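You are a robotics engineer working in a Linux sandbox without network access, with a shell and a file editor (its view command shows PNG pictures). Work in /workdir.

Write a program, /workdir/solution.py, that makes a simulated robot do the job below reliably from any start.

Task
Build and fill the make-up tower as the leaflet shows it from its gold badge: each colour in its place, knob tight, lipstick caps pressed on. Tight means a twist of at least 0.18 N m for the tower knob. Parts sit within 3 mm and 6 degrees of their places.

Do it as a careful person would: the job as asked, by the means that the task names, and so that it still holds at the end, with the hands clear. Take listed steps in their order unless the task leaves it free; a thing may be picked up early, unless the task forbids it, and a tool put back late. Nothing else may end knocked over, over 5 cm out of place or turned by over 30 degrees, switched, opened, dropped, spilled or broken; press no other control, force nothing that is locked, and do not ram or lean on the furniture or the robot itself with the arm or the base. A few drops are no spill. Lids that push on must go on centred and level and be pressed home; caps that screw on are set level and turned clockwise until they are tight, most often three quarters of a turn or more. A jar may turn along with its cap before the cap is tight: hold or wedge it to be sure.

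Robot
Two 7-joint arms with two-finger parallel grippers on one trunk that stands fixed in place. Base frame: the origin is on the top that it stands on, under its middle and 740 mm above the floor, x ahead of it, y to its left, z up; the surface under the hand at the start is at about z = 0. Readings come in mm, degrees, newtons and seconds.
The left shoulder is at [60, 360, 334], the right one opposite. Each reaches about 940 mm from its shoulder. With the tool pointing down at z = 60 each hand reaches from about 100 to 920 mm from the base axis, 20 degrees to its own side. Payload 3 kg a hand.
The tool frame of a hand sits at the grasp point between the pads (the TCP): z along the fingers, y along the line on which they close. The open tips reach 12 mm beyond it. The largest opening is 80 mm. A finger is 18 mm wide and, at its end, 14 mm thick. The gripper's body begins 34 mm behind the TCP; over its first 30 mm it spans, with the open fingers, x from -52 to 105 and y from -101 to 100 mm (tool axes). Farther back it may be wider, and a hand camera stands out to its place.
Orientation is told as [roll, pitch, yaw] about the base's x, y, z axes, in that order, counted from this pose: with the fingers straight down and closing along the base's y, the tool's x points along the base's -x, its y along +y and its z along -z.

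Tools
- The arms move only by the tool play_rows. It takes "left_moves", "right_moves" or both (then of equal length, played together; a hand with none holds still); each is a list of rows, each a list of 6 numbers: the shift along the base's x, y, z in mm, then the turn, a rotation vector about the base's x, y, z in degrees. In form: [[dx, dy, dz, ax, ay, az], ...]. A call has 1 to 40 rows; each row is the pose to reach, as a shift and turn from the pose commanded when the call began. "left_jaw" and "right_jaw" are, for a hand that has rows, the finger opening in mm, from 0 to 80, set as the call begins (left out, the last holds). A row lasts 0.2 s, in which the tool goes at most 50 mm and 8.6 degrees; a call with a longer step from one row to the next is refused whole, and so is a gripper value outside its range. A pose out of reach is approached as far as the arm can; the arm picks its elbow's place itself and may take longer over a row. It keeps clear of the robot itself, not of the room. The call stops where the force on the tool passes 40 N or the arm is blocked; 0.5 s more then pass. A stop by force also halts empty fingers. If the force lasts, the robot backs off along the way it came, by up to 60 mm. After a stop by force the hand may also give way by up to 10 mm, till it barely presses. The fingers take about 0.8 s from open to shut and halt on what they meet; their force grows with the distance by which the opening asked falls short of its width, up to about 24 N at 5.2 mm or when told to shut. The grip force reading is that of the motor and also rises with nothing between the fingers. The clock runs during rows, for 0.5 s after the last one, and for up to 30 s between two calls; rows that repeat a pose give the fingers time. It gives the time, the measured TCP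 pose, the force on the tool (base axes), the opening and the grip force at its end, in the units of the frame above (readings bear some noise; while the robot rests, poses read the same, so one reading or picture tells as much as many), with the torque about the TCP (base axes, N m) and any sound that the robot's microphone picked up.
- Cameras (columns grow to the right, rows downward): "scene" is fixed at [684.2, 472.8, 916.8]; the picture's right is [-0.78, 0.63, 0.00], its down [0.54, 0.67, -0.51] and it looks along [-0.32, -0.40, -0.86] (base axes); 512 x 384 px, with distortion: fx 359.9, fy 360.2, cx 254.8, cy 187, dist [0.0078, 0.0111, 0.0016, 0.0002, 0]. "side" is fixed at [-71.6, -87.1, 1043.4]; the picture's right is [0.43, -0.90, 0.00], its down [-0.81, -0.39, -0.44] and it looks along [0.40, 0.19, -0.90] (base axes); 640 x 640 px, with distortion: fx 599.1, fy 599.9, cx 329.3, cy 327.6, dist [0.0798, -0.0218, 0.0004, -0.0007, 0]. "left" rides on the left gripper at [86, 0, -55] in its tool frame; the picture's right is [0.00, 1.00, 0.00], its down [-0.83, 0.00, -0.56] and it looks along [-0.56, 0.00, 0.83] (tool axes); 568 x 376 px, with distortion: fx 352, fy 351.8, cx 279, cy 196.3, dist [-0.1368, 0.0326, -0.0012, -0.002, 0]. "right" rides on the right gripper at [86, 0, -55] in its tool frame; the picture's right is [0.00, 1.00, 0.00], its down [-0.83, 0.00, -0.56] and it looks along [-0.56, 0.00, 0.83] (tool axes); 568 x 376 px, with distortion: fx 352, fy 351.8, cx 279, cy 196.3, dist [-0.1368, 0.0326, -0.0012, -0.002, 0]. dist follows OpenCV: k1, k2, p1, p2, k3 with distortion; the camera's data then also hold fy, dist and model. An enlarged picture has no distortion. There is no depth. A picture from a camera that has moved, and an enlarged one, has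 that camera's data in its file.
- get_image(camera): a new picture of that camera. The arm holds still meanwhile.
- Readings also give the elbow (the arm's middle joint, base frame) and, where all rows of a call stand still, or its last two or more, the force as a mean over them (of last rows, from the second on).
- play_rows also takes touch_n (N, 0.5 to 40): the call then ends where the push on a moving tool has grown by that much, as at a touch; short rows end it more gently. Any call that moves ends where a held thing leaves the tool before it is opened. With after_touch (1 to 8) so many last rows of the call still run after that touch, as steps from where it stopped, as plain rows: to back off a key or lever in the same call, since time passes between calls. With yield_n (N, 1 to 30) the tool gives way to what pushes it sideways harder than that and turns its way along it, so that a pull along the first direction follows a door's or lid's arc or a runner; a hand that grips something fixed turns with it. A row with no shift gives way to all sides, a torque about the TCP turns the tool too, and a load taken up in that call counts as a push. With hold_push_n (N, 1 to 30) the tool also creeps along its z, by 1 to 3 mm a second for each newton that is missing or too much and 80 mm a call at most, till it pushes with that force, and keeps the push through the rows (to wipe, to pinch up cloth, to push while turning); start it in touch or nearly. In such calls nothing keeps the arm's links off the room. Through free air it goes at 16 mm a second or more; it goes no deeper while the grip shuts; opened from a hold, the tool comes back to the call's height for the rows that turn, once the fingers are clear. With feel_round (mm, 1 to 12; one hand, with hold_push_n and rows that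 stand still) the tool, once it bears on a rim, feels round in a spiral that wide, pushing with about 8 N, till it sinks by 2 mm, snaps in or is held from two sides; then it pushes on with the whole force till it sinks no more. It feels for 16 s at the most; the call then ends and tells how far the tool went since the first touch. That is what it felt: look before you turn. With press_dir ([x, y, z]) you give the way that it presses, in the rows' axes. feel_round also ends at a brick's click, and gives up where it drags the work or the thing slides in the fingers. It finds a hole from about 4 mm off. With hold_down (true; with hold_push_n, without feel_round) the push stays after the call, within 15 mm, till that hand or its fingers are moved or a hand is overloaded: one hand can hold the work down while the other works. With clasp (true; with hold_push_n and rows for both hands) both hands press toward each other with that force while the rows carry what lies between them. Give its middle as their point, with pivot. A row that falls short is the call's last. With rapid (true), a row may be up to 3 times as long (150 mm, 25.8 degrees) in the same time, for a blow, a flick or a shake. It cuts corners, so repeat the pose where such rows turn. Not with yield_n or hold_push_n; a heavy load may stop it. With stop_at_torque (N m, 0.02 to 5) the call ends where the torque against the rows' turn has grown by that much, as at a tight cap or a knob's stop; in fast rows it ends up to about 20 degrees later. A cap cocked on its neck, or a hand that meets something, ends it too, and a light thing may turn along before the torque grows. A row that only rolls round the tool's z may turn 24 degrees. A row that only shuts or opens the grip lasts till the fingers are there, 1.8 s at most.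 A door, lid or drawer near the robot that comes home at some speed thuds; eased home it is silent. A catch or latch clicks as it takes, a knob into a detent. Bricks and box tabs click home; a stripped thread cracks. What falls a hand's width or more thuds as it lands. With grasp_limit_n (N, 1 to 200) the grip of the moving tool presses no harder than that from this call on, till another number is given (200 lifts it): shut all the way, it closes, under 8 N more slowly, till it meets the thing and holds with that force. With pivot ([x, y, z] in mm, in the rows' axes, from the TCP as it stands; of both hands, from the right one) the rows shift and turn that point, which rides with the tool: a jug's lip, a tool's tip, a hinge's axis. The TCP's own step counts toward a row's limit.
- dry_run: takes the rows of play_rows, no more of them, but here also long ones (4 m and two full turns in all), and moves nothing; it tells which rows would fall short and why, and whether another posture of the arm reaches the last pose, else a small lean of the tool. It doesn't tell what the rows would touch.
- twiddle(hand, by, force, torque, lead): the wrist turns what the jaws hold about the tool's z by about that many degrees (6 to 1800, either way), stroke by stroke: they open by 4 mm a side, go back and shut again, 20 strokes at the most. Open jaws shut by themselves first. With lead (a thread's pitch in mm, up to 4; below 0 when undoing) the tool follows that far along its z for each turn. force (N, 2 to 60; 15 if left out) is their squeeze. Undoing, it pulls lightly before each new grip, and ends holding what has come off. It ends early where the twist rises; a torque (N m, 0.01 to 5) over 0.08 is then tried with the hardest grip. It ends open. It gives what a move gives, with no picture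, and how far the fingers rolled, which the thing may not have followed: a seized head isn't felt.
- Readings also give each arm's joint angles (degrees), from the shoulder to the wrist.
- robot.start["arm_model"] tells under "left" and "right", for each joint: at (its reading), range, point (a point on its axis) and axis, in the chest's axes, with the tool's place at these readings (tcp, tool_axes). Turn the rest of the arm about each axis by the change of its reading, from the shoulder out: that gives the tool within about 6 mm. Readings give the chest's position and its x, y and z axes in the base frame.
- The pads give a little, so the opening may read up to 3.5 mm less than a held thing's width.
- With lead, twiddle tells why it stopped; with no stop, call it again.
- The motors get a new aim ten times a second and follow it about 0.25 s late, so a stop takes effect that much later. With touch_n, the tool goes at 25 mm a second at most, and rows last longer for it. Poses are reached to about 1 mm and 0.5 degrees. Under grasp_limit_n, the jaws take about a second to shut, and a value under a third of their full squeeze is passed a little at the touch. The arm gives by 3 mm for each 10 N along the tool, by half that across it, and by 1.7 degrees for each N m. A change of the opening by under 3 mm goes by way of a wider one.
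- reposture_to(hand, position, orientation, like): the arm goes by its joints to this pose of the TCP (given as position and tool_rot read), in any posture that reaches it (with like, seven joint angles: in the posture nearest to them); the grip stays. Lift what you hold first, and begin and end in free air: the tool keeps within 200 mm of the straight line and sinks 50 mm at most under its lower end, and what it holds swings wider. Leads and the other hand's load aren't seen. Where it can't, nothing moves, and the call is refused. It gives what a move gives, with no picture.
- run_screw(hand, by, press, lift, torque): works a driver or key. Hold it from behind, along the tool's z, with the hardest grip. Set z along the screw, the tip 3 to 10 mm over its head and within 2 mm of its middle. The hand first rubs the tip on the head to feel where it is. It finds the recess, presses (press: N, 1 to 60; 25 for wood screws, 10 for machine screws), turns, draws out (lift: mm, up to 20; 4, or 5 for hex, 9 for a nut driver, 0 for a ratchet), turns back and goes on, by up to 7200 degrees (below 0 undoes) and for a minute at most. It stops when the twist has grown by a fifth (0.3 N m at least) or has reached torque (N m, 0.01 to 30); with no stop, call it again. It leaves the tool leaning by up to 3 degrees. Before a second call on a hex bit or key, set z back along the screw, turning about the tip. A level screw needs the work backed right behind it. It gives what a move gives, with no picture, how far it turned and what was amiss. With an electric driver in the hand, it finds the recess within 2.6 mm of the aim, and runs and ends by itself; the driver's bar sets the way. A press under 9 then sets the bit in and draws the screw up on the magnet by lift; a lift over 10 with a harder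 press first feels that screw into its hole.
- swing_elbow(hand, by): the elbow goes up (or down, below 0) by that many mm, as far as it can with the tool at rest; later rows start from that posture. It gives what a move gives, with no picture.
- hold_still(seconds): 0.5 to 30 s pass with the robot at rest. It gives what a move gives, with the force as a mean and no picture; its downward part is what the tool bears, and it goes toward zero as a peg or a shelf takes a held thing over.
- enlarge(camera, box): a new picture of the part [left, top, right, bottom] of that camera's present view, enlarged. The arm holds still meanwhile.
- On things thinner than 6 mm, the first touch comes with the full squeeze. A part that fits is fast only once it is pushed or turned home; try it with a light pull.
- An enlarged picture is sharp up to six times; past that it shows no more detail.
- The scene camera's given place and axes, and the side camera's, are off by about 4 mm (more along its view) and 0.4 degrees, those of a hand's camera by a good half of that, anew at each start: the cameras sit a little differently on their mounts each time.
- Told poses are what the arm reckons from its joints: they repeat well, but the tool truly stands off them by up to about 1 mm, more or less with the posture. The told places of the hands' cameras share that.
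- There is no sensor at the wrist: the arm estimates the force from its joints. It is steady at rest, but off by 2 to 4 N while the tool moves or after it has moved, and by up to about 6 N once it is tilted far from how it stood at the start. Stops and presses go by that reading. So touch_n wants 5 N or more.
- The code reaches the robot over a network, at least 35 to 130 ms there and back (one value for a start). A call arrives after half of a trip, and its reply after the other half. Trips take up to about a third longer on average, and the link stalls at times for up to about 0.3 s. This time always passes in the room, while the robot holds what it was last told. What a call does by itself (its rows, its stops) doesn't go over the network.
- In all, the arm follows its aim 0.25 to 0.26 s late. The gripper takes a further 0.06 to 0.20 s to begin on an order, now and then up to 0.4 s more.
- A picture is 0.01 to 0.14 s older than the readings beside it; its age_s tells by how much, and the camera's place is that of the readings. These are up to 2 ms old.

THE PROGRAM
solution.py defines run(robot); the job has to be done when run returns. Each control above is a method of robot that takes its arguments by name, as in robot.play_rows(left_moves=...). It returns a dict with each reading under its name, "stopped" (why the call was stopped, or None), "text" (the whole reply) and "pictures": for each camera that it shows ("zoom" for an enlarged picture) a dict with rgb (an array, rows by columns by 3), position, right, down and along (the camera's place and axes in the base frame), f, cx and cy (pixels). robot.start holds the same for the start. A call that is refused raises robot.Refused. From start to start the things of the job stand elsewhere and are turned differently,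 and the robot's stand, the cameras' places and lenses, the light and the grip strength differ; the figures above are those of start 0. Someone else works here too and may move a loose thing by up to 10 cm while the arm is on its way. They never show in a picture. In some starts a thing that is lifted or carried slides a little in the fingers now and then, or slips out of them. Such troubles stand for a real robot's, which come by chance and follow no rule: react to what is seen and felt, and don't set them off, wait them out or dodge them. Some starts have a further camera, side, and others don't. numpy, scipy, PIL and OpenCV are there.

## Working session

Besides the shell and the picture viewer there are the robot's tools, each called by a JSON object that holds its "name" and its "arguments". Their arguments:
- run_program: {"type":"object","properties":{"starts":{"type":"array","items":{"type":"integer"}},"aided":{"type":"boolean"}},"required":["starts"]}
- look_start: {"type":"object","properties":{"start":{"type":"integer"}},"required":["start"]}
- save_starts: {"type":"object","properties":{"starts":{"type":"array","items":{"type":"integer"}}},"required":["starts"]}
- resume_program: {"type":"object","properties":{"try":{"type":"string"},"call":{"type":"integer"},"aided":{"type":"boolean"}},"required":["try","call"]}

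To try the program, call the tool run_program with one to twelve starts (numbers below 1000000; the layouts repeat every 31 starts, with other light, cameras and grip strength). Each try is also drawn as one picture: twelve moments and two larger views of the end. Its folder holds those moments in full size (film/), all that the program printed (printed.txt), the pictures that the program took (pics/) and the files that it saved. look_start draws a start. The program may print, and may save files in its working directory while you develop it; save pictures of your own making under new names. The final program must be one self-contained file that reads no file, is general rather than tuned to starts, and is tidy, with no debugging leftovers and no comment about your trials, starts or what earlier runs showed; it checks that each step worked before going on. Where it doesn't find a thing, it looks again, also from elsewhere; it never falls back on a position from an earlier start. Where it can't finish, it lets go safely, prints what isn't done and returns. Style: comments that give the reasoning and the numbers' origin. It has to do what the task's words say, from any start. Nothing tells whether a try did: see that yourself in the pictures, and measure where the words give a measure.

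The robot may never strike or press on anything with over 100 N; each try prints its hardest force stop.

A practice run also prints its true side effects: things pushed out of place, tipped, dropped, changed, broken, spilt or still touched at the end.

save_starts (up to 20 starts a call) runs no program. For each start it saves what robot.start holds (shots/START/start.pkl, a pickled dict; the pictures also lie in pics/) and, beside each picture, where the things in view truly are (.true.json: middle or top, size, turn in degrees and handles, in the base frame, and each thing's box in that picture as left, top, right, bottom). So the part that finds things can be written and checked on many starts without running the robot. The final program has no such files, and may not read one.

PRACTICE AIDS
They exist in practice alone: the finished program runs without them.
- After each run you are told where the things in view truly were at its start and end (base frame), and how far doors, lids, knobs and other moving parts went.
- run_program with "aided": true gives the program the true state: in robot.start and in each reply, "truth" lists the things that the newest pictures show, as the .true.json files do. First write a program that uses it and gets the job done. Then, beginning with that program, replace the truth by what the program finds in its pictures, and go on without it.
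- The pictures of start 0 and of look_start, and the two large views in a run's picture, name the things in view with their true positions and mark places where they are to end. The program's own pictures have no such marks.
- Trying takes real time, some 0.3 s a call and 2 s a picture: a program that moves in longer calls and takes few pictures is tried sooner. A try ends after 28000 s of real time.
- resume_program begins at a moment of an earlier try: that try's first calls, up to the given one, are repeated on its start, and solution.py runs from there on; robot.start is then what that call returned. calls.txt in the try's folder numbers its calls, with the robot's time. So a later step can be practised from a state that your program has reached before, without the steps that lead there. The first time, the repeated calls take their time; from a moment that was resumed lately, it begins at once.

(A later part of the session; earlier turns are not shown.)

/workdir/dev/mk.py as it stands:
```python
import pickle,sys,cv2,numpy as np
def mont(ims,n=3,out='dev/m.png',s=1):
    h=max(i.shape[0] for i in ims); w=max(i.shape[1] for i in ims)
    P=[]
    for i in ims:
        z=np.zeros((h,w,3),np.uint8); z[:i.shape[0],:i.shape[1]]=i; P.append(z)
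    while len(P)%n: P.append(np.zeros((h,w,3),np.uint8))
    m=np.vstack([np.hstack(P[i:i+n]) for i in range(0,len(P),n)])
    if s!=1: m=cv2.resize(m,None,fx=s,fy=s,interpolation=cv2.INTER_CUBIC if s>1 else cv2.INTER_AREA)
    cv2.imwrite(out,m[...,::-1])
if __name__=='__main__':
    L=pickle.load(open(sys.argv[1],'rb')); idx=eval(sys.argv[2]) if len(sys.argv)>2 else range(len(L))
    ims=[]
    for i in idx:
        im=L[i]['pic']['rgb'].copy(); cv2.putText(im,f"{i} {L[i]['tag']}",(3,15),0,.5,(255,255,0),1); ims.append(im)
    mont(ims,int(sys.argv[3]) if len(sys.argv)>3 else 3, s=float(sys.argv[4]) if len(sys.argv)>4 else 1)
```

View /workdir/dev/m.png

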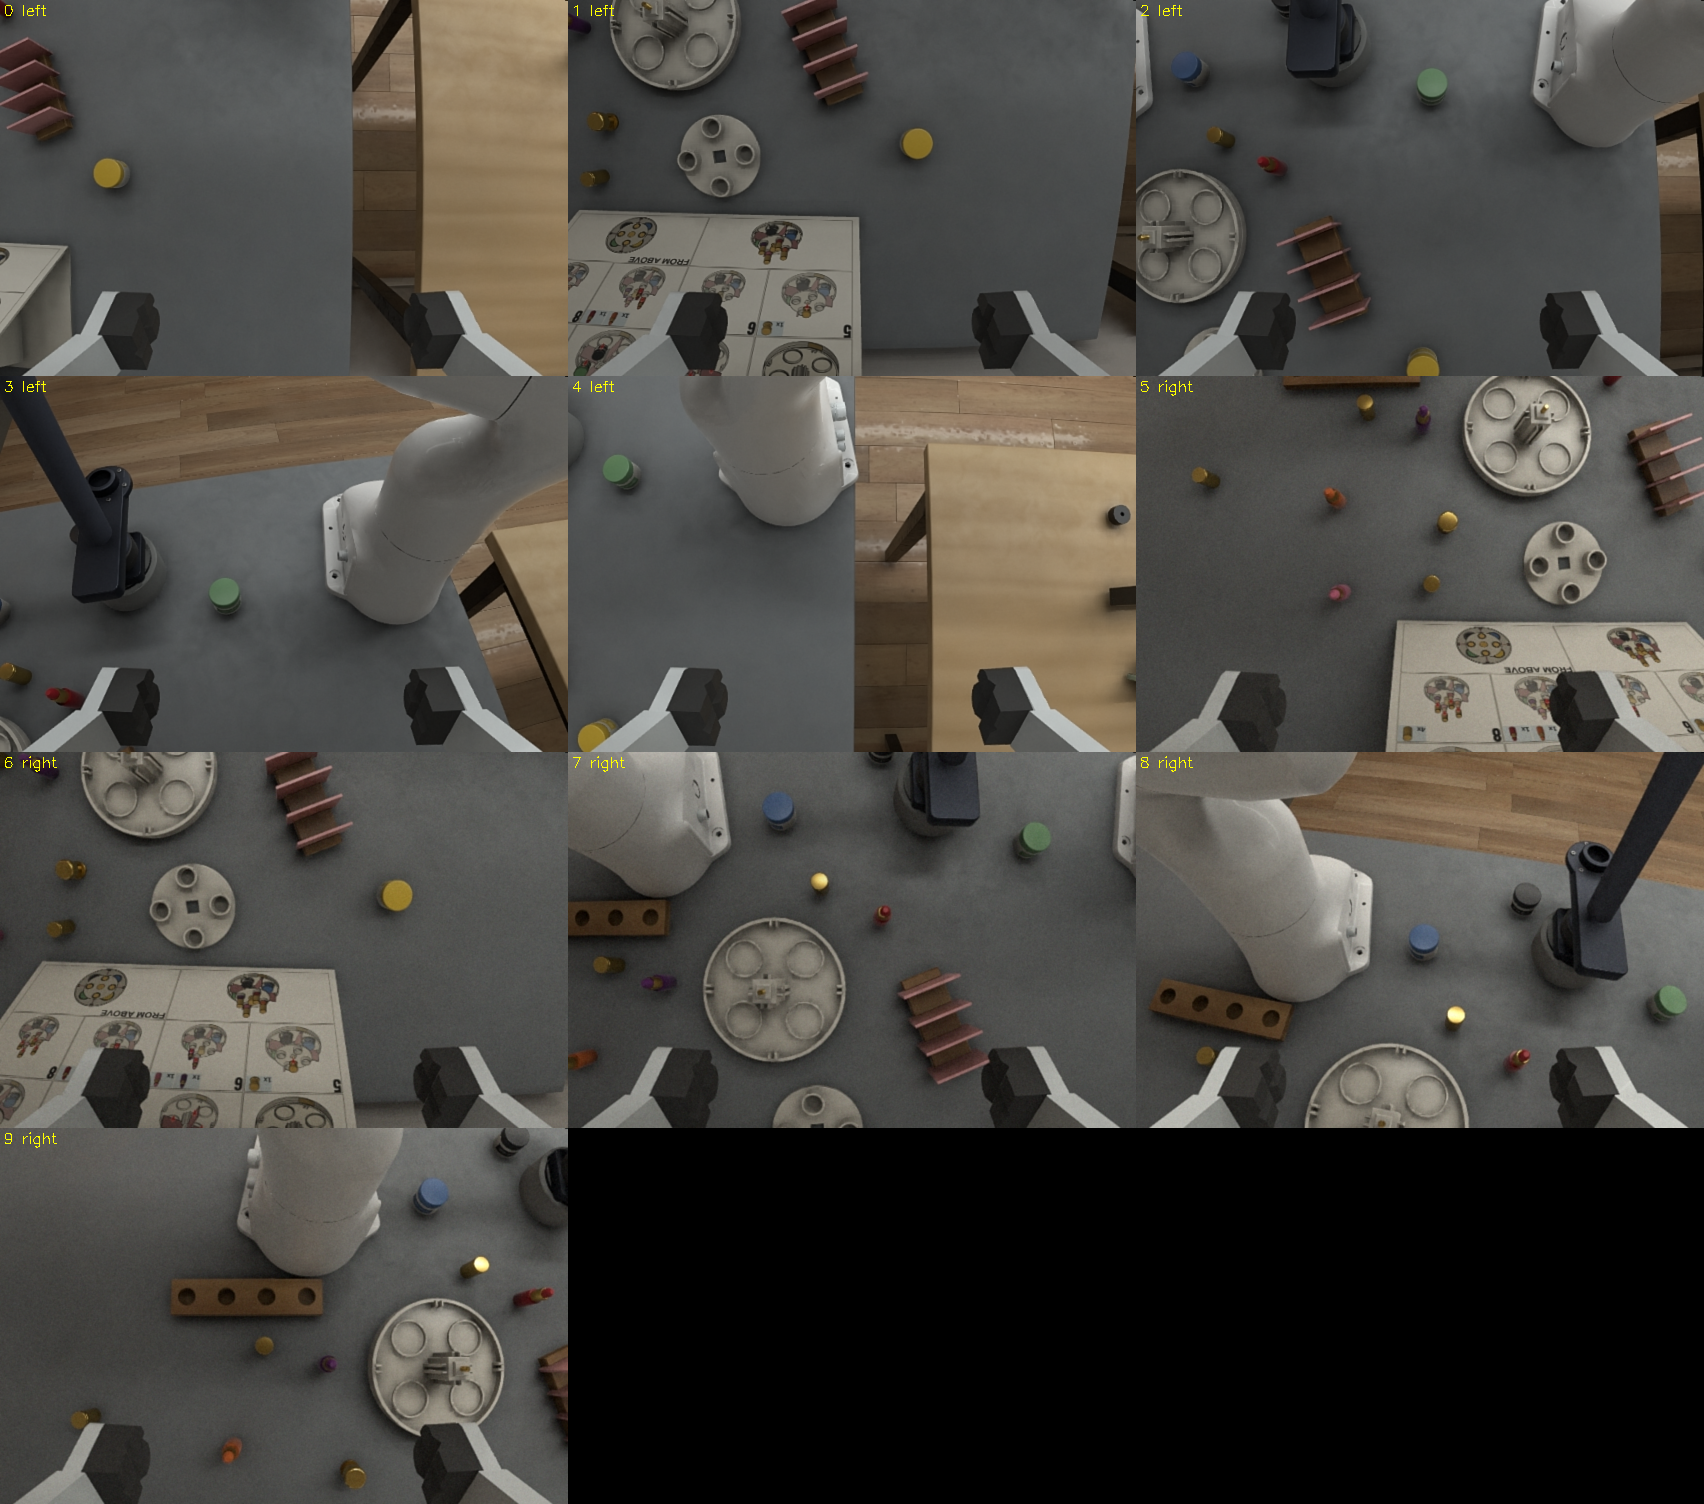

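{"name": "run_program", "arguments": {"starts": [2,9,12,14,15,17,19,22,23,25], "aided": true}}

```text
start 2: the program ran to its end; ended at 27 s after 23 calls; force stops 0; side effects: none; picture: runs/011_start2/film.png
truly, at the start (base frame, mm): make-up tower base middle [243.0, 39.0, 45.0], turned 90.0 degrees; divider fin middle [154.0, 191.0, 32.0], turned -84.0 degrees; blue night cream pot middle [326.0, 300.0, 17.0], turned -146.0 degrees; red lipstick middle [470.0, -47.0, 32.0], turned 38.0 degrees; divider fin middle [187.0, 194.0, 32.0], turned -84.0 degrees; green clay mask pot middle [238.0, 351.0, 17.0], turned -21.0 degrees; pink lipstick middle [123.0, -227.0, 32.0], turned -88.0 degrees; divider fin middle [221.0, 198.0, 32.0], turned -84.0 degrees; yellow lip butter pot middle [36.0, 206.0, 17.0], turned 108.0 degrees; purple lipstick middle [366.0, -38.0, 32.0], turned -17.0 degrees; divider fin middle [255.0, 202.0, 32.0], turned -84.0 degrees; black eye gel pot middle [328.0, 196.0, 17.0], turned 159.0 degrees; orange lipstick middle [223.0, -94.0, 32.0], turned 65.0 degrees; lipstick tray middle [442.0, 58.0, 11.0], turned -88.0 degrees; gold lipstick cap middle [285.0, -226.0, 19.0], turned 111.0 degrees; gold lipstick cap middle [499.0, -288.0, 19.0], turned -84.0 degrees
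truly, at the end (base frame, mm): make-up tower base middle [243.0, 39.0, 45.0], turned 90.0 degrees; divider fin middle [154.0, 191.0, 32.0], turned -84.0 degrees; blue night cream pot middle [326.0, 300.0, 17.0], turned -146.0 degrees; red lipstick middle [470.0, -47.0, 32.0], turned 38.0 degrees; divider fin middle [187.0, 194.0, 32.0], turned -84.0 degrees; green clay mask pot middle [238.0, 351.0, 17.0], turned -21.0 degrees; pink lipstick middle [123.0, -227.0, 32.0], turned -88.0 degrees; divider fin middle [221.0, 198.0, 32.0], turned -84.0 degrees; yellow lip butter pot middle [36.0, 206.0, 17.0], turned 108.0 degrees; purple lipstick middle [366.0, -38.0, 32.0], turned -17.0 degrees; divider fin middle [255.0, 202.0, 32.0], turned -84.0 degrees; black eye gel pot middle [328.0, 196.0, 17.0], turned 159.0 degrees; orange lipstick middle [223.0, -94.0, 32.0], turned 65.0 degrees; lipstick tray middle [442.0, 58.0, 11.0], turned -88.0 degrees; gold lipstick cap middle [285.0, -226.0, 19.0], turned 111.0 degrees; gold lipstick cap middle [499.0, -288.0, 19.0], turned -84.0 degrees
52 32 27.2

start 9: the program ran to its end; ended at 26 s after 23 calls; force stops 0; side effects: none; picture: runs/011_start9/film.png
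truly, at the start (base frame, mm): make-up tower base middle [379.0, -186.0, 45.0], turned 118.0 degrees; divider fin middle [290.0, -4.0, 32.0], turned -83.0 degrees; blue night cream pot middle [326.0, 223.0, 17.0], turned -74.0 degrees; red lipstick middle [228.0, -264.0, 32.0], turned -138.0 degrees; divider fin middle [324.0, 0.0, 32.0], turned -83.0 degrees; green clay mask pot middle [143.0, 94.0, 17.0], turned -21.0 degrees; pink lipstick middle [562.0, -376.0, 32.0], turned -90.0 degrees; divider fin middle [358.0, 4.0, 32.0], turned -83.0 degrees; yellow lip butter pot middle [421.0, 104.0, 17.0], turned -56.0 degrees; purple lipstick middle [161.0, -458.0, 32.0], turned 115.0 degrees; divider fin middle [391.0, 9.0, 32.0], turned -83.0 degrees; black eye gel pot middle [221.0, 298.0, 17.0], turned 100.0 degrees; orange lipstick middle [421.0, -409.0, 32.0], turned -123.0 degrees; lipstick tray middle [157.0, -137.0, 11.0], turned 171.0 degrees; gold lipstick cap middle [532.0, -254.0, 19.0], turned 179.0 degrees; gold lipstick cap middle [375.0, -407.0, 19.0], turned 117.0 degrees
truly, at the end (base frame, mm): make-up tower base middle [379.0, -186.0, 45.0], turned 118.0 degrees; divider fin middle [290.0, -4.0, 32.0], turned -83.0 degrees; blue night cream pot middle [326.0, 223.0, 17.0], turned -74.0 degrees; red lipstick middle [228.0, -264.0, 32.0], turned -138.0 degrees; divider fin middle [324.0, 0.0, 32.0], turned -83.0 degrees; green clay mask pot middle [143.0, 94.0, 17.0], turned -21.0 degrees; pink lipstick middle [562.0, -376.0, 32.0], turned -90.0 degrees; divider fin middle [358.0, 4.0, 32.0], turned -83.0 degrees; yellow lip butter pot middle [421.0, 104.0, 17.0], turned -56.0 degrees; purple lipstick middle [161.0, -458.0, 32.0], turned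 115.0 degrees; divider fin middle [391.0, 9.0, 32.0], turned -83.0 degrees; black eye gel pot middle [221.0, 298.0, 17.0], turned 100.0 degrees; orange lipstick middle [421.0, -409.0, 32.0], turned -123.0 degrees; lipstick tray middle [157.0, -137.0, 11.0], turned 171.0 degrees; gold lipstick cap middle [532.0, -254.0, 19.0], turned 179.0 degrees; gold lipstick cap middle [375.0, -407.0, 19.0], turned 117.0 degrees
55 32 26.4

start 12: the program ran to its end; ended at 28 s after 23 calls; force stops 0; side effects: none; picture: runs/011_start12/film.png
truly, at the start (base frame, mm): make-up tower base middle [321.0, -223.0, 45.0], turned 95.0 degrees; divider fin middle [269.0, -21.0, 32.0], turned -126.0 degrees; blue night cream pot middle [176.0, -39.0, 17.0], turned -40.0 degrees; red lipstick middle [337.0, -360.0, 32.0], turned -78.0 degrees; divider fin middle [296.0, -41.0, 32.0], turned -126.0 degrees; green clay mask pot middle [437.0, 172.0, 17.0], turned 154.0 degrees; pink lipstick middle [321.0, -455.0, 32.0], turned 175.0 degrees; divider fin middle [324.0, -61.0, 32.0], turned -126.0 degrees; yellow lip butter pot middle [299.0, 189.0, 17.0], turned 109.0 degrees; purple lipstick middle [115.0, -507.0, 32.0], turned -43.0 degrees; divider fin middle [352.0, -81.0, 32.0], turned -126.0 degrees; black eye gel pot middle [107.0, -41.0, 17.0], turned -124.0 degrees; orange lipstick middle [441.0, -369.0, 32.0], turned -57.0 degrees; lipstick tray middle [522.0, 37.0, 11.0], turned 58.0 degrees; gold lipstick cap middle [450.0, -580.0, 19.0], turned -84.0 degrees; gold lipstick cap middle [485.0, -401.0, 19.0], turned 90.0 degrees
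truly, at the end (base frame, mm): make-up tower base middle [321.0, -223.0, 45.0], turned 95.0 degrees; divider fin middle [269.0, -21.0, 32.0], turned -126.0 degrees; blue night cream pot middle [176.0, -39.0, 17.0], turned -40.0 degrees; red lipstick middle [337.0, -360.0, 32.0], turned -78.0 degrees; divider fin middle [296.0, -41.0, 32.0], turned -126.0 degrees; green clay mask pot middle [437.0, 172.0, 17.0], turned 154.0 degrees; pink lipstick middle [321.0, -455.0, 32.0], turned 175.0 degrees; divider fin middle [324.0, -61.0, 32.0], turned -126.0 degrees; yellow lip butter pot middle [299.0, 189.0, 17.0], turned 109.0 degrees; purple lipstick middle [115.0, -507.0, 32.0], turned -43.0 degrees; divider fin middle [352.0, -81.0, 32.0], turned -126.0 degrees; black eye gel pot middle [107.0, -41.0, 17.0], turned -124.0 degrees; orange lipstick middle [441.0, -369.0, 32.0], turned -57.0 degrees; lipstick tray middle [522.0, 37.0, 11.0], turned 58.0 degrees; gold lipstick cap middle [450.0, -580.0, 19.0], turned -84.0 degrees; gold lipstick cap middle [485.0, -401.0, 19.0], turned 90.0 degrees
51 30 27.9

start 14: the program ran to its end; ended at 29 s after 23 calls; force stops 0; side effects: none; picture: runs/011_start14/film.png
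truly, at the start (base frame, mm): make-up tower base middle [396.0, 17.0, 45.0], turned -175.0 degrees; divider fin middle [269.0, 212.0, 32.0], turned -79.0 degrees; blue night cream pot middle [153.0, 94.0, 17.0], turned -7.0 degrees; red lipstick middle [179.0, -266.0, 32.0], turned 84.0 degrees; divider fin middle [303.0, 218.0, 32.0], turned -79.0 degrees; green clay mask pot middle [195.0, 370.0, 17.0], turned -104.0 degrees; pink lipstick middle [501.0, -133.0, 32.0], turned -2.0 degrees; divider fin middle [336.0, 225.0, 32.0], turned -79.0 degrees; yellow lip butter pot middle [124.0, 189.0, 17.0], turned -80.0 degrees; purple lipstick middle [466.0, -189.0, 32.0], turned -60.0 degrees; divider fin middle [369.0, 232.0, 32.0], turned -79.0 degrees; black eye gel pot middle [430.0, 338.0, 17.0], turned -75.0 degrees; orange lipstick middle [388.0, -175.0, 32.0], turned -11.0 degrees; lipstick tray middle [567.0, 239.0, 11.0], turned 37.0 degrees; gold lipstick cap middle [286.0, -108.0, 19.0], turned 58.0 degrees; gold lipstick cap middle [438.0, -268.0, 19.0], turned -134.0 degrees
truly, at the end (base frame, mm): make-up tower base middle [396.0, 17.0, 45.0], turned -175.0 degrees; divider fin middle [269.0, 212.0, 32.0], turned -79.0 degrees; blue night cream pot middle [153.0, 94.0, 17.0], turned -7.0 degrees; red lipstick middle [179.0, -266.0, 32.0], turned 84.0 degrees; divider fin middle [303.0, 218.0, 32.0], turned -79.0 degrees; green clay mask pot middle [195.0, 370.0, 17.0], turned -104.0 degrees; pink lipstick middle [501.0, -133.0, 32.0], turned -2.0 degrees; divider fin middle [336.0, 225.0, 32.0], turned -79.0 degrees; yellow lip butter pot middle [124.0, 189.0, 17.0], turned -80.0 degrees; purple lipstick middle [466.0, -189.0, 32.0], turned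 -60.0 degrees; divider fin middle [369.0, 232.0, 32.0], turned -79.0 degrees; black eye gel pot middle [430.0, 338.0, 17.0], turned -75.0 degrees; orange lipstick middle [388.0, -175.0, 32.0], turned -11.0 degrees; lipstick tray middle [567.0, 239.0, 11.0], turned 37.0 degrees; gold lipstick cap middle [286.0, -108.0, 19.0], turned 58.0 degrees; gold lipstick cap middle [438.0, -268.0, 19.0], turned -134.0 degrees
52 31 28.9

start 15: the program ran to its end; ended at 29 s after 23 calls; force stops 0; side effects: none; picture: runs/011_start15/film.png
truly, at the start (base frame, mm): make-up tower base middle [300.0, 150.0, 45.0], turned -90.0 degrees; divider fin middle [212.0, 378.0, 32.0], turned -88.0 degrees; blue night cream pot middle [479.0, 450.0, 17.0], turned 12.0 degrees; red lipstick middle [347.0, -130.0, 32.0], turned 158.0 degrees; divider fin middle [246.0, 380.0, 32.0], turned -88.0 degrees; green clay mask pot middle [230.0, 281.0, 17.0], turned -21.0 degrees; pink lipstick middle [343.0, -68.0, 32.0], turned 119.0 degrees; divider fin middle [280.0, 381.0, 32.0], turned -88.0 degrees; yellow lip butter pot middle [482.0, 136.0, 17.0], turned -24.0 degrees; purple lipstick middle [150.0, 162.0, 32.0], turned -48.0 degrees; divider fin middle [314.0, 382.0, 32.0], turned -88.0 degrees; black eye gel pot middle [410.0, 428.0, 17.0], turned -154.0 degrees; orange lipstick middle [140.0, -235.0, 32.0], turned 115.0 degrees; lipstick tray middle [478.0, 264.0, 11.0], turned -15.0 degrees; gold lipstick cap middle [481.0, 8.0, 19.0], turned -65.0 degrees; gold lipstick cap middle [127.0, 103.0, 19.0], turned 139.0 degrees
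truly, at the end (base frame, mm): make-up tower base middle [300.0, 150.0, 45.0], turned -90.0 degrees; divider fin middle [212.0, 378.0, 32.0], turned -88.0 degrees; blue night cream pot middle [479.0, 450.0, 17.0], turned 12.0 degrees; red lipstick middle [347.0, -130.0, 32.0], turned 158.0 degrees; divider fin middle [246.0, 380.0, 32.0], turned -88.0 degrees; green clay mask pot middle [230.0, 281.0, 17.0], turned -21.0 degrees; pink lipstick middle [343.0, -68.0, 32.0], turned 119.0 degrees; divider fin middle [280.0, 381.0, 32.0], turned -88.0 degrees; yellow lip butter pot middle [482.0, 136.0, 17.0], turned -24.0 degrees; purple lipstick middle [150.0, 162.0, 32.0], turned -48.0 degrees; divider fin middle [314.0, 382.0, 32.0], turned -88.0 degrees; black eye gel pot middle [410.0, 428.0, 17.0], turned -154.0 degrees; orange lipstick middle [140.0, -235.0, 32.0], turned 115.0 degrees; lipstick tray middle [478.0, 264.0, 11.0], turned -15.0 degrees; gold lipstick cap middle [481.0, 8.0, 19.0], turned -65.0 degrees; gold lipstick cap middle [127.0, 103.0, 19.0], turned 139.0 degrees
42 27 28.7

start 17: the program ran to its end; ended at 28 s after 23 calls; force stops 0; side effects: none; picture: runs/011_start17/film.png
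truly, at the start (base frame, mm): make-up tower base middle [202.0, -91.0, 45.0], turned 155.0 degrees; divider fin middle [196.0, 123.0, 32.0], turned -115.0 degrees; blue night cream pot middle [328.0, 214.0, 17.0], turned 121.0 degrees; red lipstick middle [483.0, -251.0, 32.0], turned 44.0 degrees; divider fin middle [227.0, 108.0, 32.0], turned -115.0 degrees; green clay mask pot middle [103.0, 126.0, 17.0], turned -39.0 degrees; pink lipstick middle [349.0, -400.0, 32.0], turned -53.0 degrees; divider fin middle [258.0, 94.0, 32.0], turned -115.0 degrees; yellow lip butter pot middle [408.0, 174.0, 17.0], turned -129.0 degrees; purple lipstick middle [154.0, -472.0, 32.0], turned 54.0 degrees; divider fin middle [289.0, 80.0, 32.0], turned -115.0 degrees; black eye gel pot middle [288.0, 288.0, 17.0], turned -38.0 degrees; orange lipstick middle [439.0, -184.0, 32.0], turned -118.0 degrees; lipstick tray middle [467.0, 42.0, 11.0], turned -53.0 degrees; gold lipstick cap middle [349.0, -194.0, 19.0], turned -44.0 degrees; gold lipstick cap middle [430.0, -239.0, 19.0], turned 70.0 degrees
truly, at the end (base frame, mm): make-up tower base middle [202.0, -91.0, 45.0], turned 155.0 degrees; divider fin middle [196.0, 123.0, 32.0], turned -115.0 degrees; blue night cream pot middle [328.0, 214.0, 17.0], turned 121.0 degrees; red lipstick middle [483.0, -251.0, 32.0], turned 44.0 degrees; divider fin middle [227.0, 108.0, 32.0], turned -115.0 degrees; green clay mask pot middle [103.0, 126.0, 17.0], turned -39.0 degrees; pink lipstick middle [349.0, -400.0, 32.0], turned -53.0 degrees; divider fin middle [258.0, 94.0, 32.0], turned -115.0 degrees; yellow lip butter pot middle [408.0, 174.0, 17.0], turned -129.0 degrees; purple lipstick middle [154.0, -472.0, 32.0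], turned 54.0 degrees; divider fin middle [289.0, 80.0, 32.0], turned -115.0 degrees; black eye gel pot middle [288.0, 288.0, 17.0], turned -38.0 degrees; orange lipstick middle [439.0, -184.0, 32.0], turned -118.0 degrees; lipstick tray middle [467.0, 42.0, 11.0], turned -53.0 degrees; gold lipstick cap middle [349.0, -194.0, 19.0], turned -44.0 degrees; gold lipstick cap middle [430.0, -239.0, 19.0], turned 70.0 degrees
56 32 28.4

start 19: the program ran to its end; ended at 27 s after 23 calls; force stops 0; side effects: none; picture: runs/011_start19/film.png
truly, at the start (base frame, mm): make-up tower base middle [350.0, 100.0, 45.0], turned -90.0 degrees; divider fin middle [192.0, 296.0, 32.0], turned -104.0 degrees; blue night cream pot middle [143.0, 457.0, 17.0], turned -66.0 degrees; red lipstick middle [363.0, -201.0, 32.0], turned -88.0 degrees; divider fin middle [225.0, 287.0, 32.0], turned -104.0 degrees; green clay mask pot middle [231.0, 415.0, 17.0], turned 63.0 degrees; pink lipstick middle [145.0, -108.0, 32.0], turned -133.0 degrees; divider fin middle [258.0, 279.0, 32.0], turned -104.0 degrees; yellow lip butter pot middle [356.0, 568.0, 17.0], turned -71.0 degrees; purple lipstick middle [468.0, 11.0, 32.0], turned -173.0 degrees; divider fin middle [291.0, 270.0, 32.0], turned -104.0 degrees; black eye gel pot middle [353.0, 241.0, 17.0], turned -42.0 degrees; orange lipstick middle [535.0, -160.0, 32.0], turned -116.0 degrees; lipstick tray middle [399.0, 383.0, 11.0], turned -94.0 degrees; gold lipstick cap middle [503.0, 164.0, 19.0], turned 139.0 degrees; gold lipstick cap middle [224.0, -306.0, 19.0], turned -175.0 degrees
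truly, at the end (base frame, mm): make-up tower base middle [350.0, 100.0, 45.0], turned -90.0 degrees; divider fin middle [192.0, 296.0, 32.0], turned -104.0 degrees; blue night cream pot middle [143.0, 457.0, 17.0], turned -66.0 degrees; red lipstick middle [363.0, -201.0, 32.0], turned -88.0 degrees; divider fin middle [225.0, 287.0, 32.0], turned -104.0 degrees; green clay mask pot middle [231.0, 415.0, 17.0], turned 63.0 degrees; pink lipstick middle [145.0, -108.0, 32.0], turned -133.0 degrees; divider fin middle [258.0, 279.0, 32.0], turned -104.0 degrees; yellow lip butter pot middle [356.0, 568.0, 17.0], turned -71.0 degrees; purple lipstick middle [468.0, 11.0, 32.0], turned -173.0 degrees; divider fin middle [291.0, 270.0, 32.0], turned -104.0 degrees; black eye gel pot middle [353.0, 241.0, 17.0], turned -42.0 degrees; orange lipstick middle [535.0, -160.0, 32.0], turned -116.0 degrees; lipstick tray middle [399.0, 383.0, 11.0], turned -94.0 degrees; gold lipstick cap middle [503.0, 164.0, 19.0], turned 139.0 degrees; gold lipstick cap middle [224.0, -306.0, 19.0], turned -175.0 degrees
56 32 27.1

start 22: the program ran to its end; ended at 26 s after 23 calls; force stops 0; side effects: none; picture: runs/011_start22/film.png
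truly, at the start (base frame, mm): make-up tower base middle [387.0, -9.0, 45.0], turned -167.0 degrees; divider fin middle [295.0, 189.0, 32.0], turned -85.0 degrees; blue night cream pot middle [458.0, 425.0, 17.0], turned 99.0 degrees; red lipstick middle [409.0, -289.0, 32.0], turned 73.0 degrees; divider fin middle [329.0, 192.0, 32.0], turned -85.0 degrees; green clay mask pot middle [375.0, 311.0, 17.0], turned 148.0 degrees; pink lipstick middle [214.0, -42.0, 32.0], turned -1.0 degrees; divider fin middle [363.0, 195.0, 32.0], turned -85.0 degrees; yellow lip butter pot middle [509.0, 157.0, 17.0], turned 1.0 degrees; purple lipstick middle [383.0, -226.0, 32.0], turned 128.0 degrees; divider fin middle [397.0, 197.0, 32.0], turned -85.0 degrees; black eye gel pot middle [162.0, 448.0, 17.0], turned -68.0 degrees; orange lipstick middle [542.0, -15.0, 32.0], turned 112.0 degrees; lipstick tray middle [522.0, 321.0, 11.0], turned 4.0 degrees; gold lipstick cap middle [152.0, 71.0, 19.0], turned 122.0 degrees; gold lipstick cap middle [359.0, -453.0, 19.0], turned -171.0 degrees
truly, at the end (base frame, mm): make-up tower base middle [387.0, -9.0, 45.0], turned -167.0 degrees; divider fin middle [295.0, 189.0, 32.0], turned -85.0 degrees; blue night cream pot middle [458.0, 425.0, 17.0], turned 99.0 degrees; red lipstick middle [409.0, -289.0, 32.0], turned 73.0 degrees; divider fin middle [329.0, 192.0, 32.0], turned -85.0 degrees; green clay mask pot middle [375.0, 311.0, 17.0], turned 148.0 degrees; pink lipstick middle [214.0, -42.0, 32.0], turned -1.0 degrees; divider fin middle [363.0, 195.0, 32.0], turned -85.0 degrees; yellow lip butter pot middle [509.0, 157.0, 17.0], turned 1.0 degrees; purple lipstick middle [383.0, -226.0, 32.0], turned 128.0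 degrees; divider fin middle [397.0, 197.0, 32.0], turned -85.0 degrees; black eye gel pot middle [162.0, 448.0, 17.0], turned -68.0 degrees; orange lipstick middle [542.0, -15.0, 32.0], turned 112.0 degrees; lipstick tray middle [522.0, 321.0, 11.0], turned 4.0 degrees; gold lipstick cap middle [152.0, 71.0, 19.0], turned 122.0 degrees; gold lipstick cap middle [359.0, -453.0, 19.0], turned -171.0 degrees
49 27 25.9

start 23: the program ran to its end; ended at 28 s after 23 calls; force stops 0; side effects: none; picture: runs/011_start23/film.png
truly, at the start (base frame, mm): make-up tower base middle [364.0, 205.0, 45.0], turned 63.0 degrees; divider fin middle [290.0, 438.0, 32.0], turned -115.0 degrees; blue night cream pot middle [122.0, 483.0, 17.0], turned 131.0 degrees; red lipstick middle [76.0, -19.0, 32.0], turned 87.0 degrees; divider fin middle [321.0, 424.0, 32.0], turned -115.0 degrees; green clay mask pot middle [222.0, 387.0, 17.0], turned -77.0 degrees; pink lipstick middle [193.0, 285.0, 32.0], turned 175.0 degrees; divider fin middle [352.0, 410.0, 32.0], turned -115.0 degrees; yellow lip butter pot middle [376.0, 569.0, 17.0], turned 112.0 degrees; purple lipstick middle [153.0, 265.0, 32.0], turned 7.0 degrees; divider fin middle [383.0, 395.0, 32.0], turned -115.0 degrees; black eye gel pot middle [344.0, 640.0, 17.0], turned 177.0 degrees; orange lipstick middle [513.0, 57.0, 32.0], turned -4.0 degrees; lipstick tray middle [570.0, 459.0, 11.0], turned 146.0 degrees; gold lipstick cap middle [423.0, 34.0, 19.0], turned -6.0 degrees; gold lipstick cap middle [110.0, -88.0, 19.0], turned 51.0 degrees
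truly, at the end (base frame, mm): make-up tower base middle [364.0, 205.0, 45.0], turned 63.0 degrees; divider fin middle [290.0, 438.0, 32.0], turned -115.0 degrees; blue night cream pot middle [122.0, 483.0, 17.0], turned 131.0 degrees; red lipstick middle [76.0, -19.0, 32.0], turned 87.0 degrees; divider fin middle [321.0, 424.0, 32.0], turned -115.0 degrees; green clay mask pot middle [222.0, 387.0, 17.0], turned -77.0 degrees; pink lipstick middle [193.0, 285.0, 32.0], turned 175.0 degrees; divider fin middle [352.0, 410.0, 32.0], turned -115.0 degrees; yellow lip butter pot middle [376.0, 569.0, 17.0], turned 112.0 degrees; purple lipstick middle [153.0, 265.0, 32.0], turned 7.0 degrees; divider fin middle [383.0, 395.0, 32.0], turned -115.0 degrees; black eye gel pot middle [344.0, 640.0, 17.0], turned 177.0 degrees; orange lipstick middle [513.0, 57.0, 32.0], turned -4.0 degrees; lipstick tray middle [570.0, 459.0, 11.0], turned 146.0 degrees; gold lipstick cap middle [423.0, 34.0, 19.0], turned -6.0 degrees; gold lipstick cap middle [110.0, -88.0, 19.0], turned 51.0 degrees
42 26 27.5

start 25: the program ran to its end; ended at 30 s after 23 calls; force stops 0; side effects: none; picture: runs/011_start25/film.png
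truly, at the start (base frame, mm): make-up tower base middle [255.0, 99.0, 45.0], turned -148.0 degrees; divider fin middle [233.0, 306.0, 32.0], turned -84.0 degrees; blue night cream pot middle [36.0, 181.0, 17.0], turned -68.0 degrees; red lipstick middle [484.0, -20.0, 32.0], turned 52.0 degrees; divider fin middle [267.0, 309.0, 32.0], turned -84.0 degrees; green clay mask pot middle [466.0, 431.0, 17.0], turned 127.0 degrees; pink lipstick middle [519.0, -155.0, 32.0], turned -16.0 degrees; divider fin middle [301.0, 313.0, 32.0], turned -84.0 degrees; yellow lip butter pot middle [338.0, 512.0, 17.0], turned 57.0 degrees; purple lipstick middle [163.0, -103.0, 32.0], turned -123.0 degrees; divider fin middle [335.0, 316.0, 32.0], turned -84.0 degrees; black eye gel pot middle [242.0, 429.0, 17.0], turned 172.0 degrees; orange lipstick middle [477.0, 59.0, 32.0], turned 25.0 degrees; lipstick tray middle [504.0, 252.0, 11.0], turned 87.0 degrees; gold lipstick cap middle [103.0, -116.0, 19.0], turned 157.0 degrees; gold lipstick cap middle [137.0, -225.0, 19.0], turned -34.0 degrees
truly, at the end (base frame, mm): make-up tower base middle [255.0, 99.0, 45.0], turned -148.0 degrees; divider fin middle [233.0, 306.0, 32.0], turned -84.0 degrees; blue night cream pot middle [36.0, 181.0, 17.0], turned -68.0 degrees; red lipstick middle [484.0, -20.0, 32.0], turned 52.0 degrees; divider fin middle [267.0, 309.0, 32.0], turned -84.0 degrees; green clay mask pot middle [466.0, 431.0, 17.0], turned 127.0 degrees; pink lipstick middle [519.0, -155.0, 32.0], turned -16.0 degrees; divider fin middle [301.0, 313.0, 32.0], turned -84.0 degrees; yellow lip butter pot middle [338.0, 512.0, 17.0], turned 57.0 degrees; purple lipstick middle [163.0, -103.0, 32.0], turned -123.0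 degrees; divider fin middle [335.0, 316.0, 32.0], turned -84.0 degrees; black eye gel pot middle [242.0, 429.0, 17.0], turned 172.0 degrees; orange lipstick middle [477.0, 59.0, 32.0], turned 25.0 degrees; lipstick tray middle [504.0, 252.0, 11.0], turned 87.0 degrees; gold lipstick cap middle [103.0, -116.0, 19.0], turned 157.0 degrees; gold lipstick cap middle [137.0, -225.0, 19.0], turned -34.0 degrees
55 33 29.6
```

```bash
cd /workdir; python3 - <<'E'
import sys; sys.path.insert(0,'dev')
from mk import *
import glob
ims=[]
for s in (2,9,12,14,15,17,19,22,23,25):
    L=pickle.load(open(f'runs/011_start{s}/log.pkl','rb'))
    for i in ((2,7) if s in(23,25,2,12) else (1,5) if s in (9,14,15) else (0,6)):
        im=L[i]['pic']['rgb'].copy(); cv2.putText(im,f"s{s} v{i}",(3,15),0,.5,(255,255,0),1); ims.append(im)
mont(ims,4,s=0.85)
for l in L[:3]: print([(t['name'],t['centre']) for t in l['truth']])
print(L[0]['truth'][0])
E
```

```text
[('make-up tower base', [255.0, 99.0, 45.0]), ('divider fin', [233.0, 306.0, 32.0]), ('blue night cream pot', [36.0, 181.0, 17.0]), ('red lipstick', [484.0, -20.0, 32.0]), ('divider fin', [267.0, 309.0, 32.0]), ('green clay mask pot', [466.0, 431.0, 17.0]), ('pink lipstick', [519.0, -155.0, 32.0]), ('divider fin', [301.0, 313.0, 32.0]), ('yellow lip butter pot', [338.0, 512.0, 17.0]), ('purple lipstick', [163.0, -103.0, 32.0]), ('divider fin', [335.0, 316.0, 32.0]), ('black eye gel pot', [242.0, 429.0, 17.0]), ('orange lipstick', [477.0, 59.0, 32.0]), ('lipstick tray', [504.0, 252.0, 11.0]), ('gold lipstick cap', [103.0, -116.0, 19.0]), ('gold lipstick cap', [137.0, -225.0, 19.0])]
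[('make-up tower base', [255.0, 99.0, 45.0]), ('divider fin', [233.0, 306.0, 32.0]), ('blue night cream pot', [36.0, 181.0, 17.0]), ('red lipstick', [484.0, -20.0, 32.0]), ('divider fin', [267.0, 309.0, 32.0]), ('green clay mask pot', [466.0, 431.0, 17.0]), ('pink lipstick', [519.0, -155.0, 32.0]), ('divider fin', [301.0, 313.0, 32.0]), ('yellow lip butter pot', [338.0, 512.0, 17.0]), ('purple lipstick', [163.0, -103.0, 32.0]), ('divider fin', [335.0, 316.0, 32.0]), ('black eye gel pot', [242.0, 429.0, 17.0]), ('orange lipstick', [477.0, 59.0, 32.0]), ('lipstick tray', [504.0, 252.0, 11.0]), ('gold lipstick cap', [103.0, -116.0, 19.0]), ('gold lipstick cap', [137.0, -225.0, 19.0])]
[('make-up tower base', [255.0, 99.0, 45.0]), ('divider fin', [233.0, 306.0, 32.0]), ('blue night cream pot', [36.0, 181.0, 17.0]), ('red lipstick', [484.0, -20.0, 32.0]), ('divider fin', [267.0, 309.0, 32.0]), ('green clay mask pot', [466.0, 431.0, 17.0]), ('pink lipstick', [519.0, -155.0, 32.0]), ('divider fin', [301.0, 313.0, 32.0]), ('yellow lip butter pot', [338.0, 512.0, 17.0]), ('purple lipstick', [163.0, -103.0, 32.0]), ('divider fin', [335.0, 316.0, 32.0]), ('black eye gel pot', [242.0, 429.0, 17.0]), ('orange lipstick', [477.0, 59.0, 32.0]), ('lipstick tray', [504.0, 252.0, 11.0]), ('gold lipstick cap', [103.0, -116.0, 19.0]), ('gold lipstick cap', [137.0, -225.0, 19.0])]
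{'name': 'make-up tower base', 'centre': [255.0, 99.0, 45.0], 'size': [174.0, 174.0, 90.0], 'yaw': -148.0, 'tilt': 0, 'foot_top_z': [0.0, 90.0]}
```

View /workdir/dev/m.png

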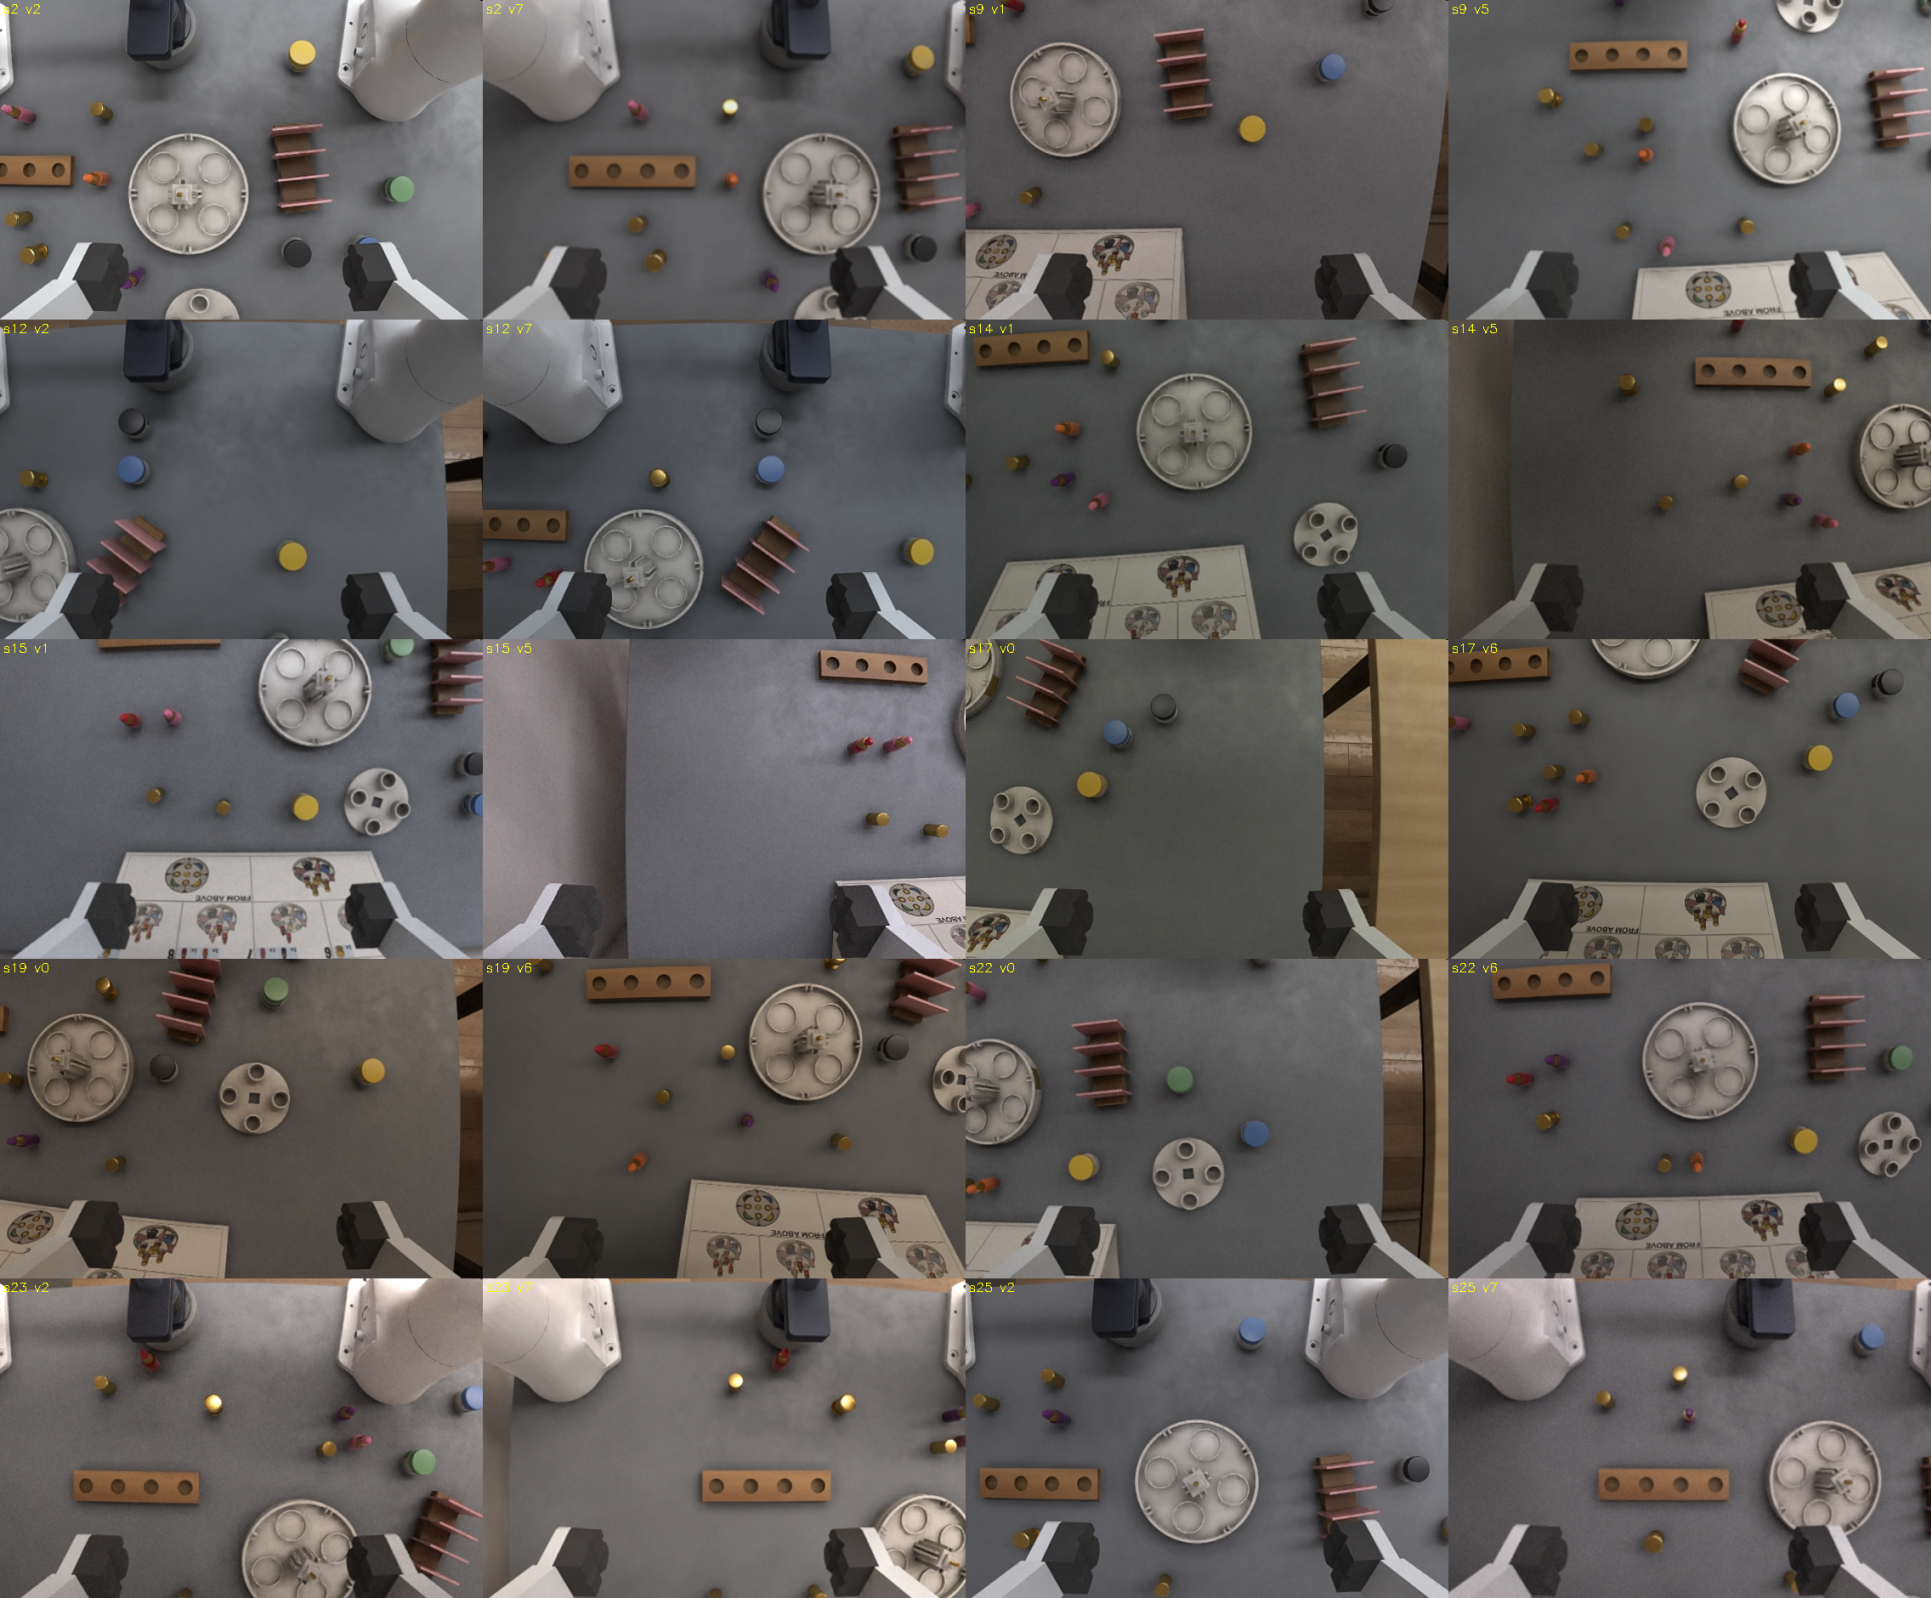

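```bash
cd /workdir; python3 dev/mk.py runs/005_start1/log.pkl '[6,7,8,9,10,11]' 3; python3 - <<'E'
import pickle,numpy as np
for s in (2,9,19):
    L=pickle.load(open(f'runs/011_start{s}/log.pkl','rb'))
    print(s,[tuple(np.median(l['pic']['rgb'][345:360,60:80].reshape(-1,3),0).astype(int).tolist()) for l in L])
    print(s,[tuple(np.median(l['pic']['rgb'][:280,100:460].reshape(-1,3),0).astype(int).tolist()) for l in L])
print({k:v for k,v in L[0]['pic'].items() if k!='rgb'})
print(set((t['name'],tuple(t['size'])) for t in L[0]['truth']))
E
```

```text
2 [(173, 174, 174), (173, 174, 176), (180, 181, 182), (146, 147, 147), (176, 176, 176), (156, 155, 155), (132, 130, 129), (160, 159, 160), (176, 176, 179), (159, 157, 158)]
2 [(117, 118, 120), (111, 111, 114), (110, 109, 111), (137, 124, 114), (139, 139, 138), (98, 96, 97), (97, 96, 98), (94, 92, 93), (121, 108, 98), (92, 89, 88)]
9 [(187, 182, 182), (176, 171, 170), (196, 191, 191), (203, 197, 198), (185, 180, 180), (159, 160, 160), (174, 175, 174), (184, 185, 186), (227, 230, 231), (166, 167, 166)]
9 [(97, 94, 94), (89, 86, 87), (92, 89, 90), (106, 91, 79), (112, 101, 94), (102, 101, 100), (115, 116, 117), (116, 117, 118), (140, 126, 113), (110, 106, 103)]
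19 [(127, 115, 103), (135, 123, 112), (136, 125, 113), (100, 91, 82), (144, 131, 118), (157, 147, 135), (146, 135, 124), (175, 165, 153), (183, 172, 160), (131, 122, 111)]
19 [(81, 74, 68), (76, 69, 63), (73, 66, 60), (86, 70, 56), (106, 96, 88), (85, 79, 73), (83, 77, 71), (86, 80, 74), (95, 79, 64), (72, 65, 59)]
{'position': array([440.5, 349.8, 480. ]), 'right': array([4.0e-04, 1.0e+00, 5.5e-03]), 'down': array([ 1.0e+00, -4.0e-04,  8.1e-03]), 'along': array([ 0.0081,  0.0055, -1.    ]), 'f': 352.0, 'cx': 279.0, 'cy': 196.3, 'fy': 351.8, 'dist': array([-0.1368,  0.0326, -0.0012, -0.002 ,  0.    ]), 'model': 'radial', 'age_s': 0.042}
{('divider fin', (68.0, 3.0, 55.0)), ('red lipstick', (20.0, 20.0, 64.0)), ('pink lipstick', (20.0, 20.0, 64.0)), ('purple lipstick', (20.0, 20.0, 64.0)), ('orange lipstick', (20.0, 20.0, 64.0)), ('green clay mask pot', (39.0, 39.0, 33.0)), ('blue night cream pot', (39.0, 39.0, 33.0)), ('lipstick tray', (113.0, 113.0, 22.0)), ('gold lipstick cap', (21.0, 21.0, 37.0)), ('yellow lip butter pot', (39.0, 39.0, 33.0)), ('black eye gel pot', (39.0, 39.0, 33.0)), ('make-up tower base', (174.0, 174.0, 90.0))}
```

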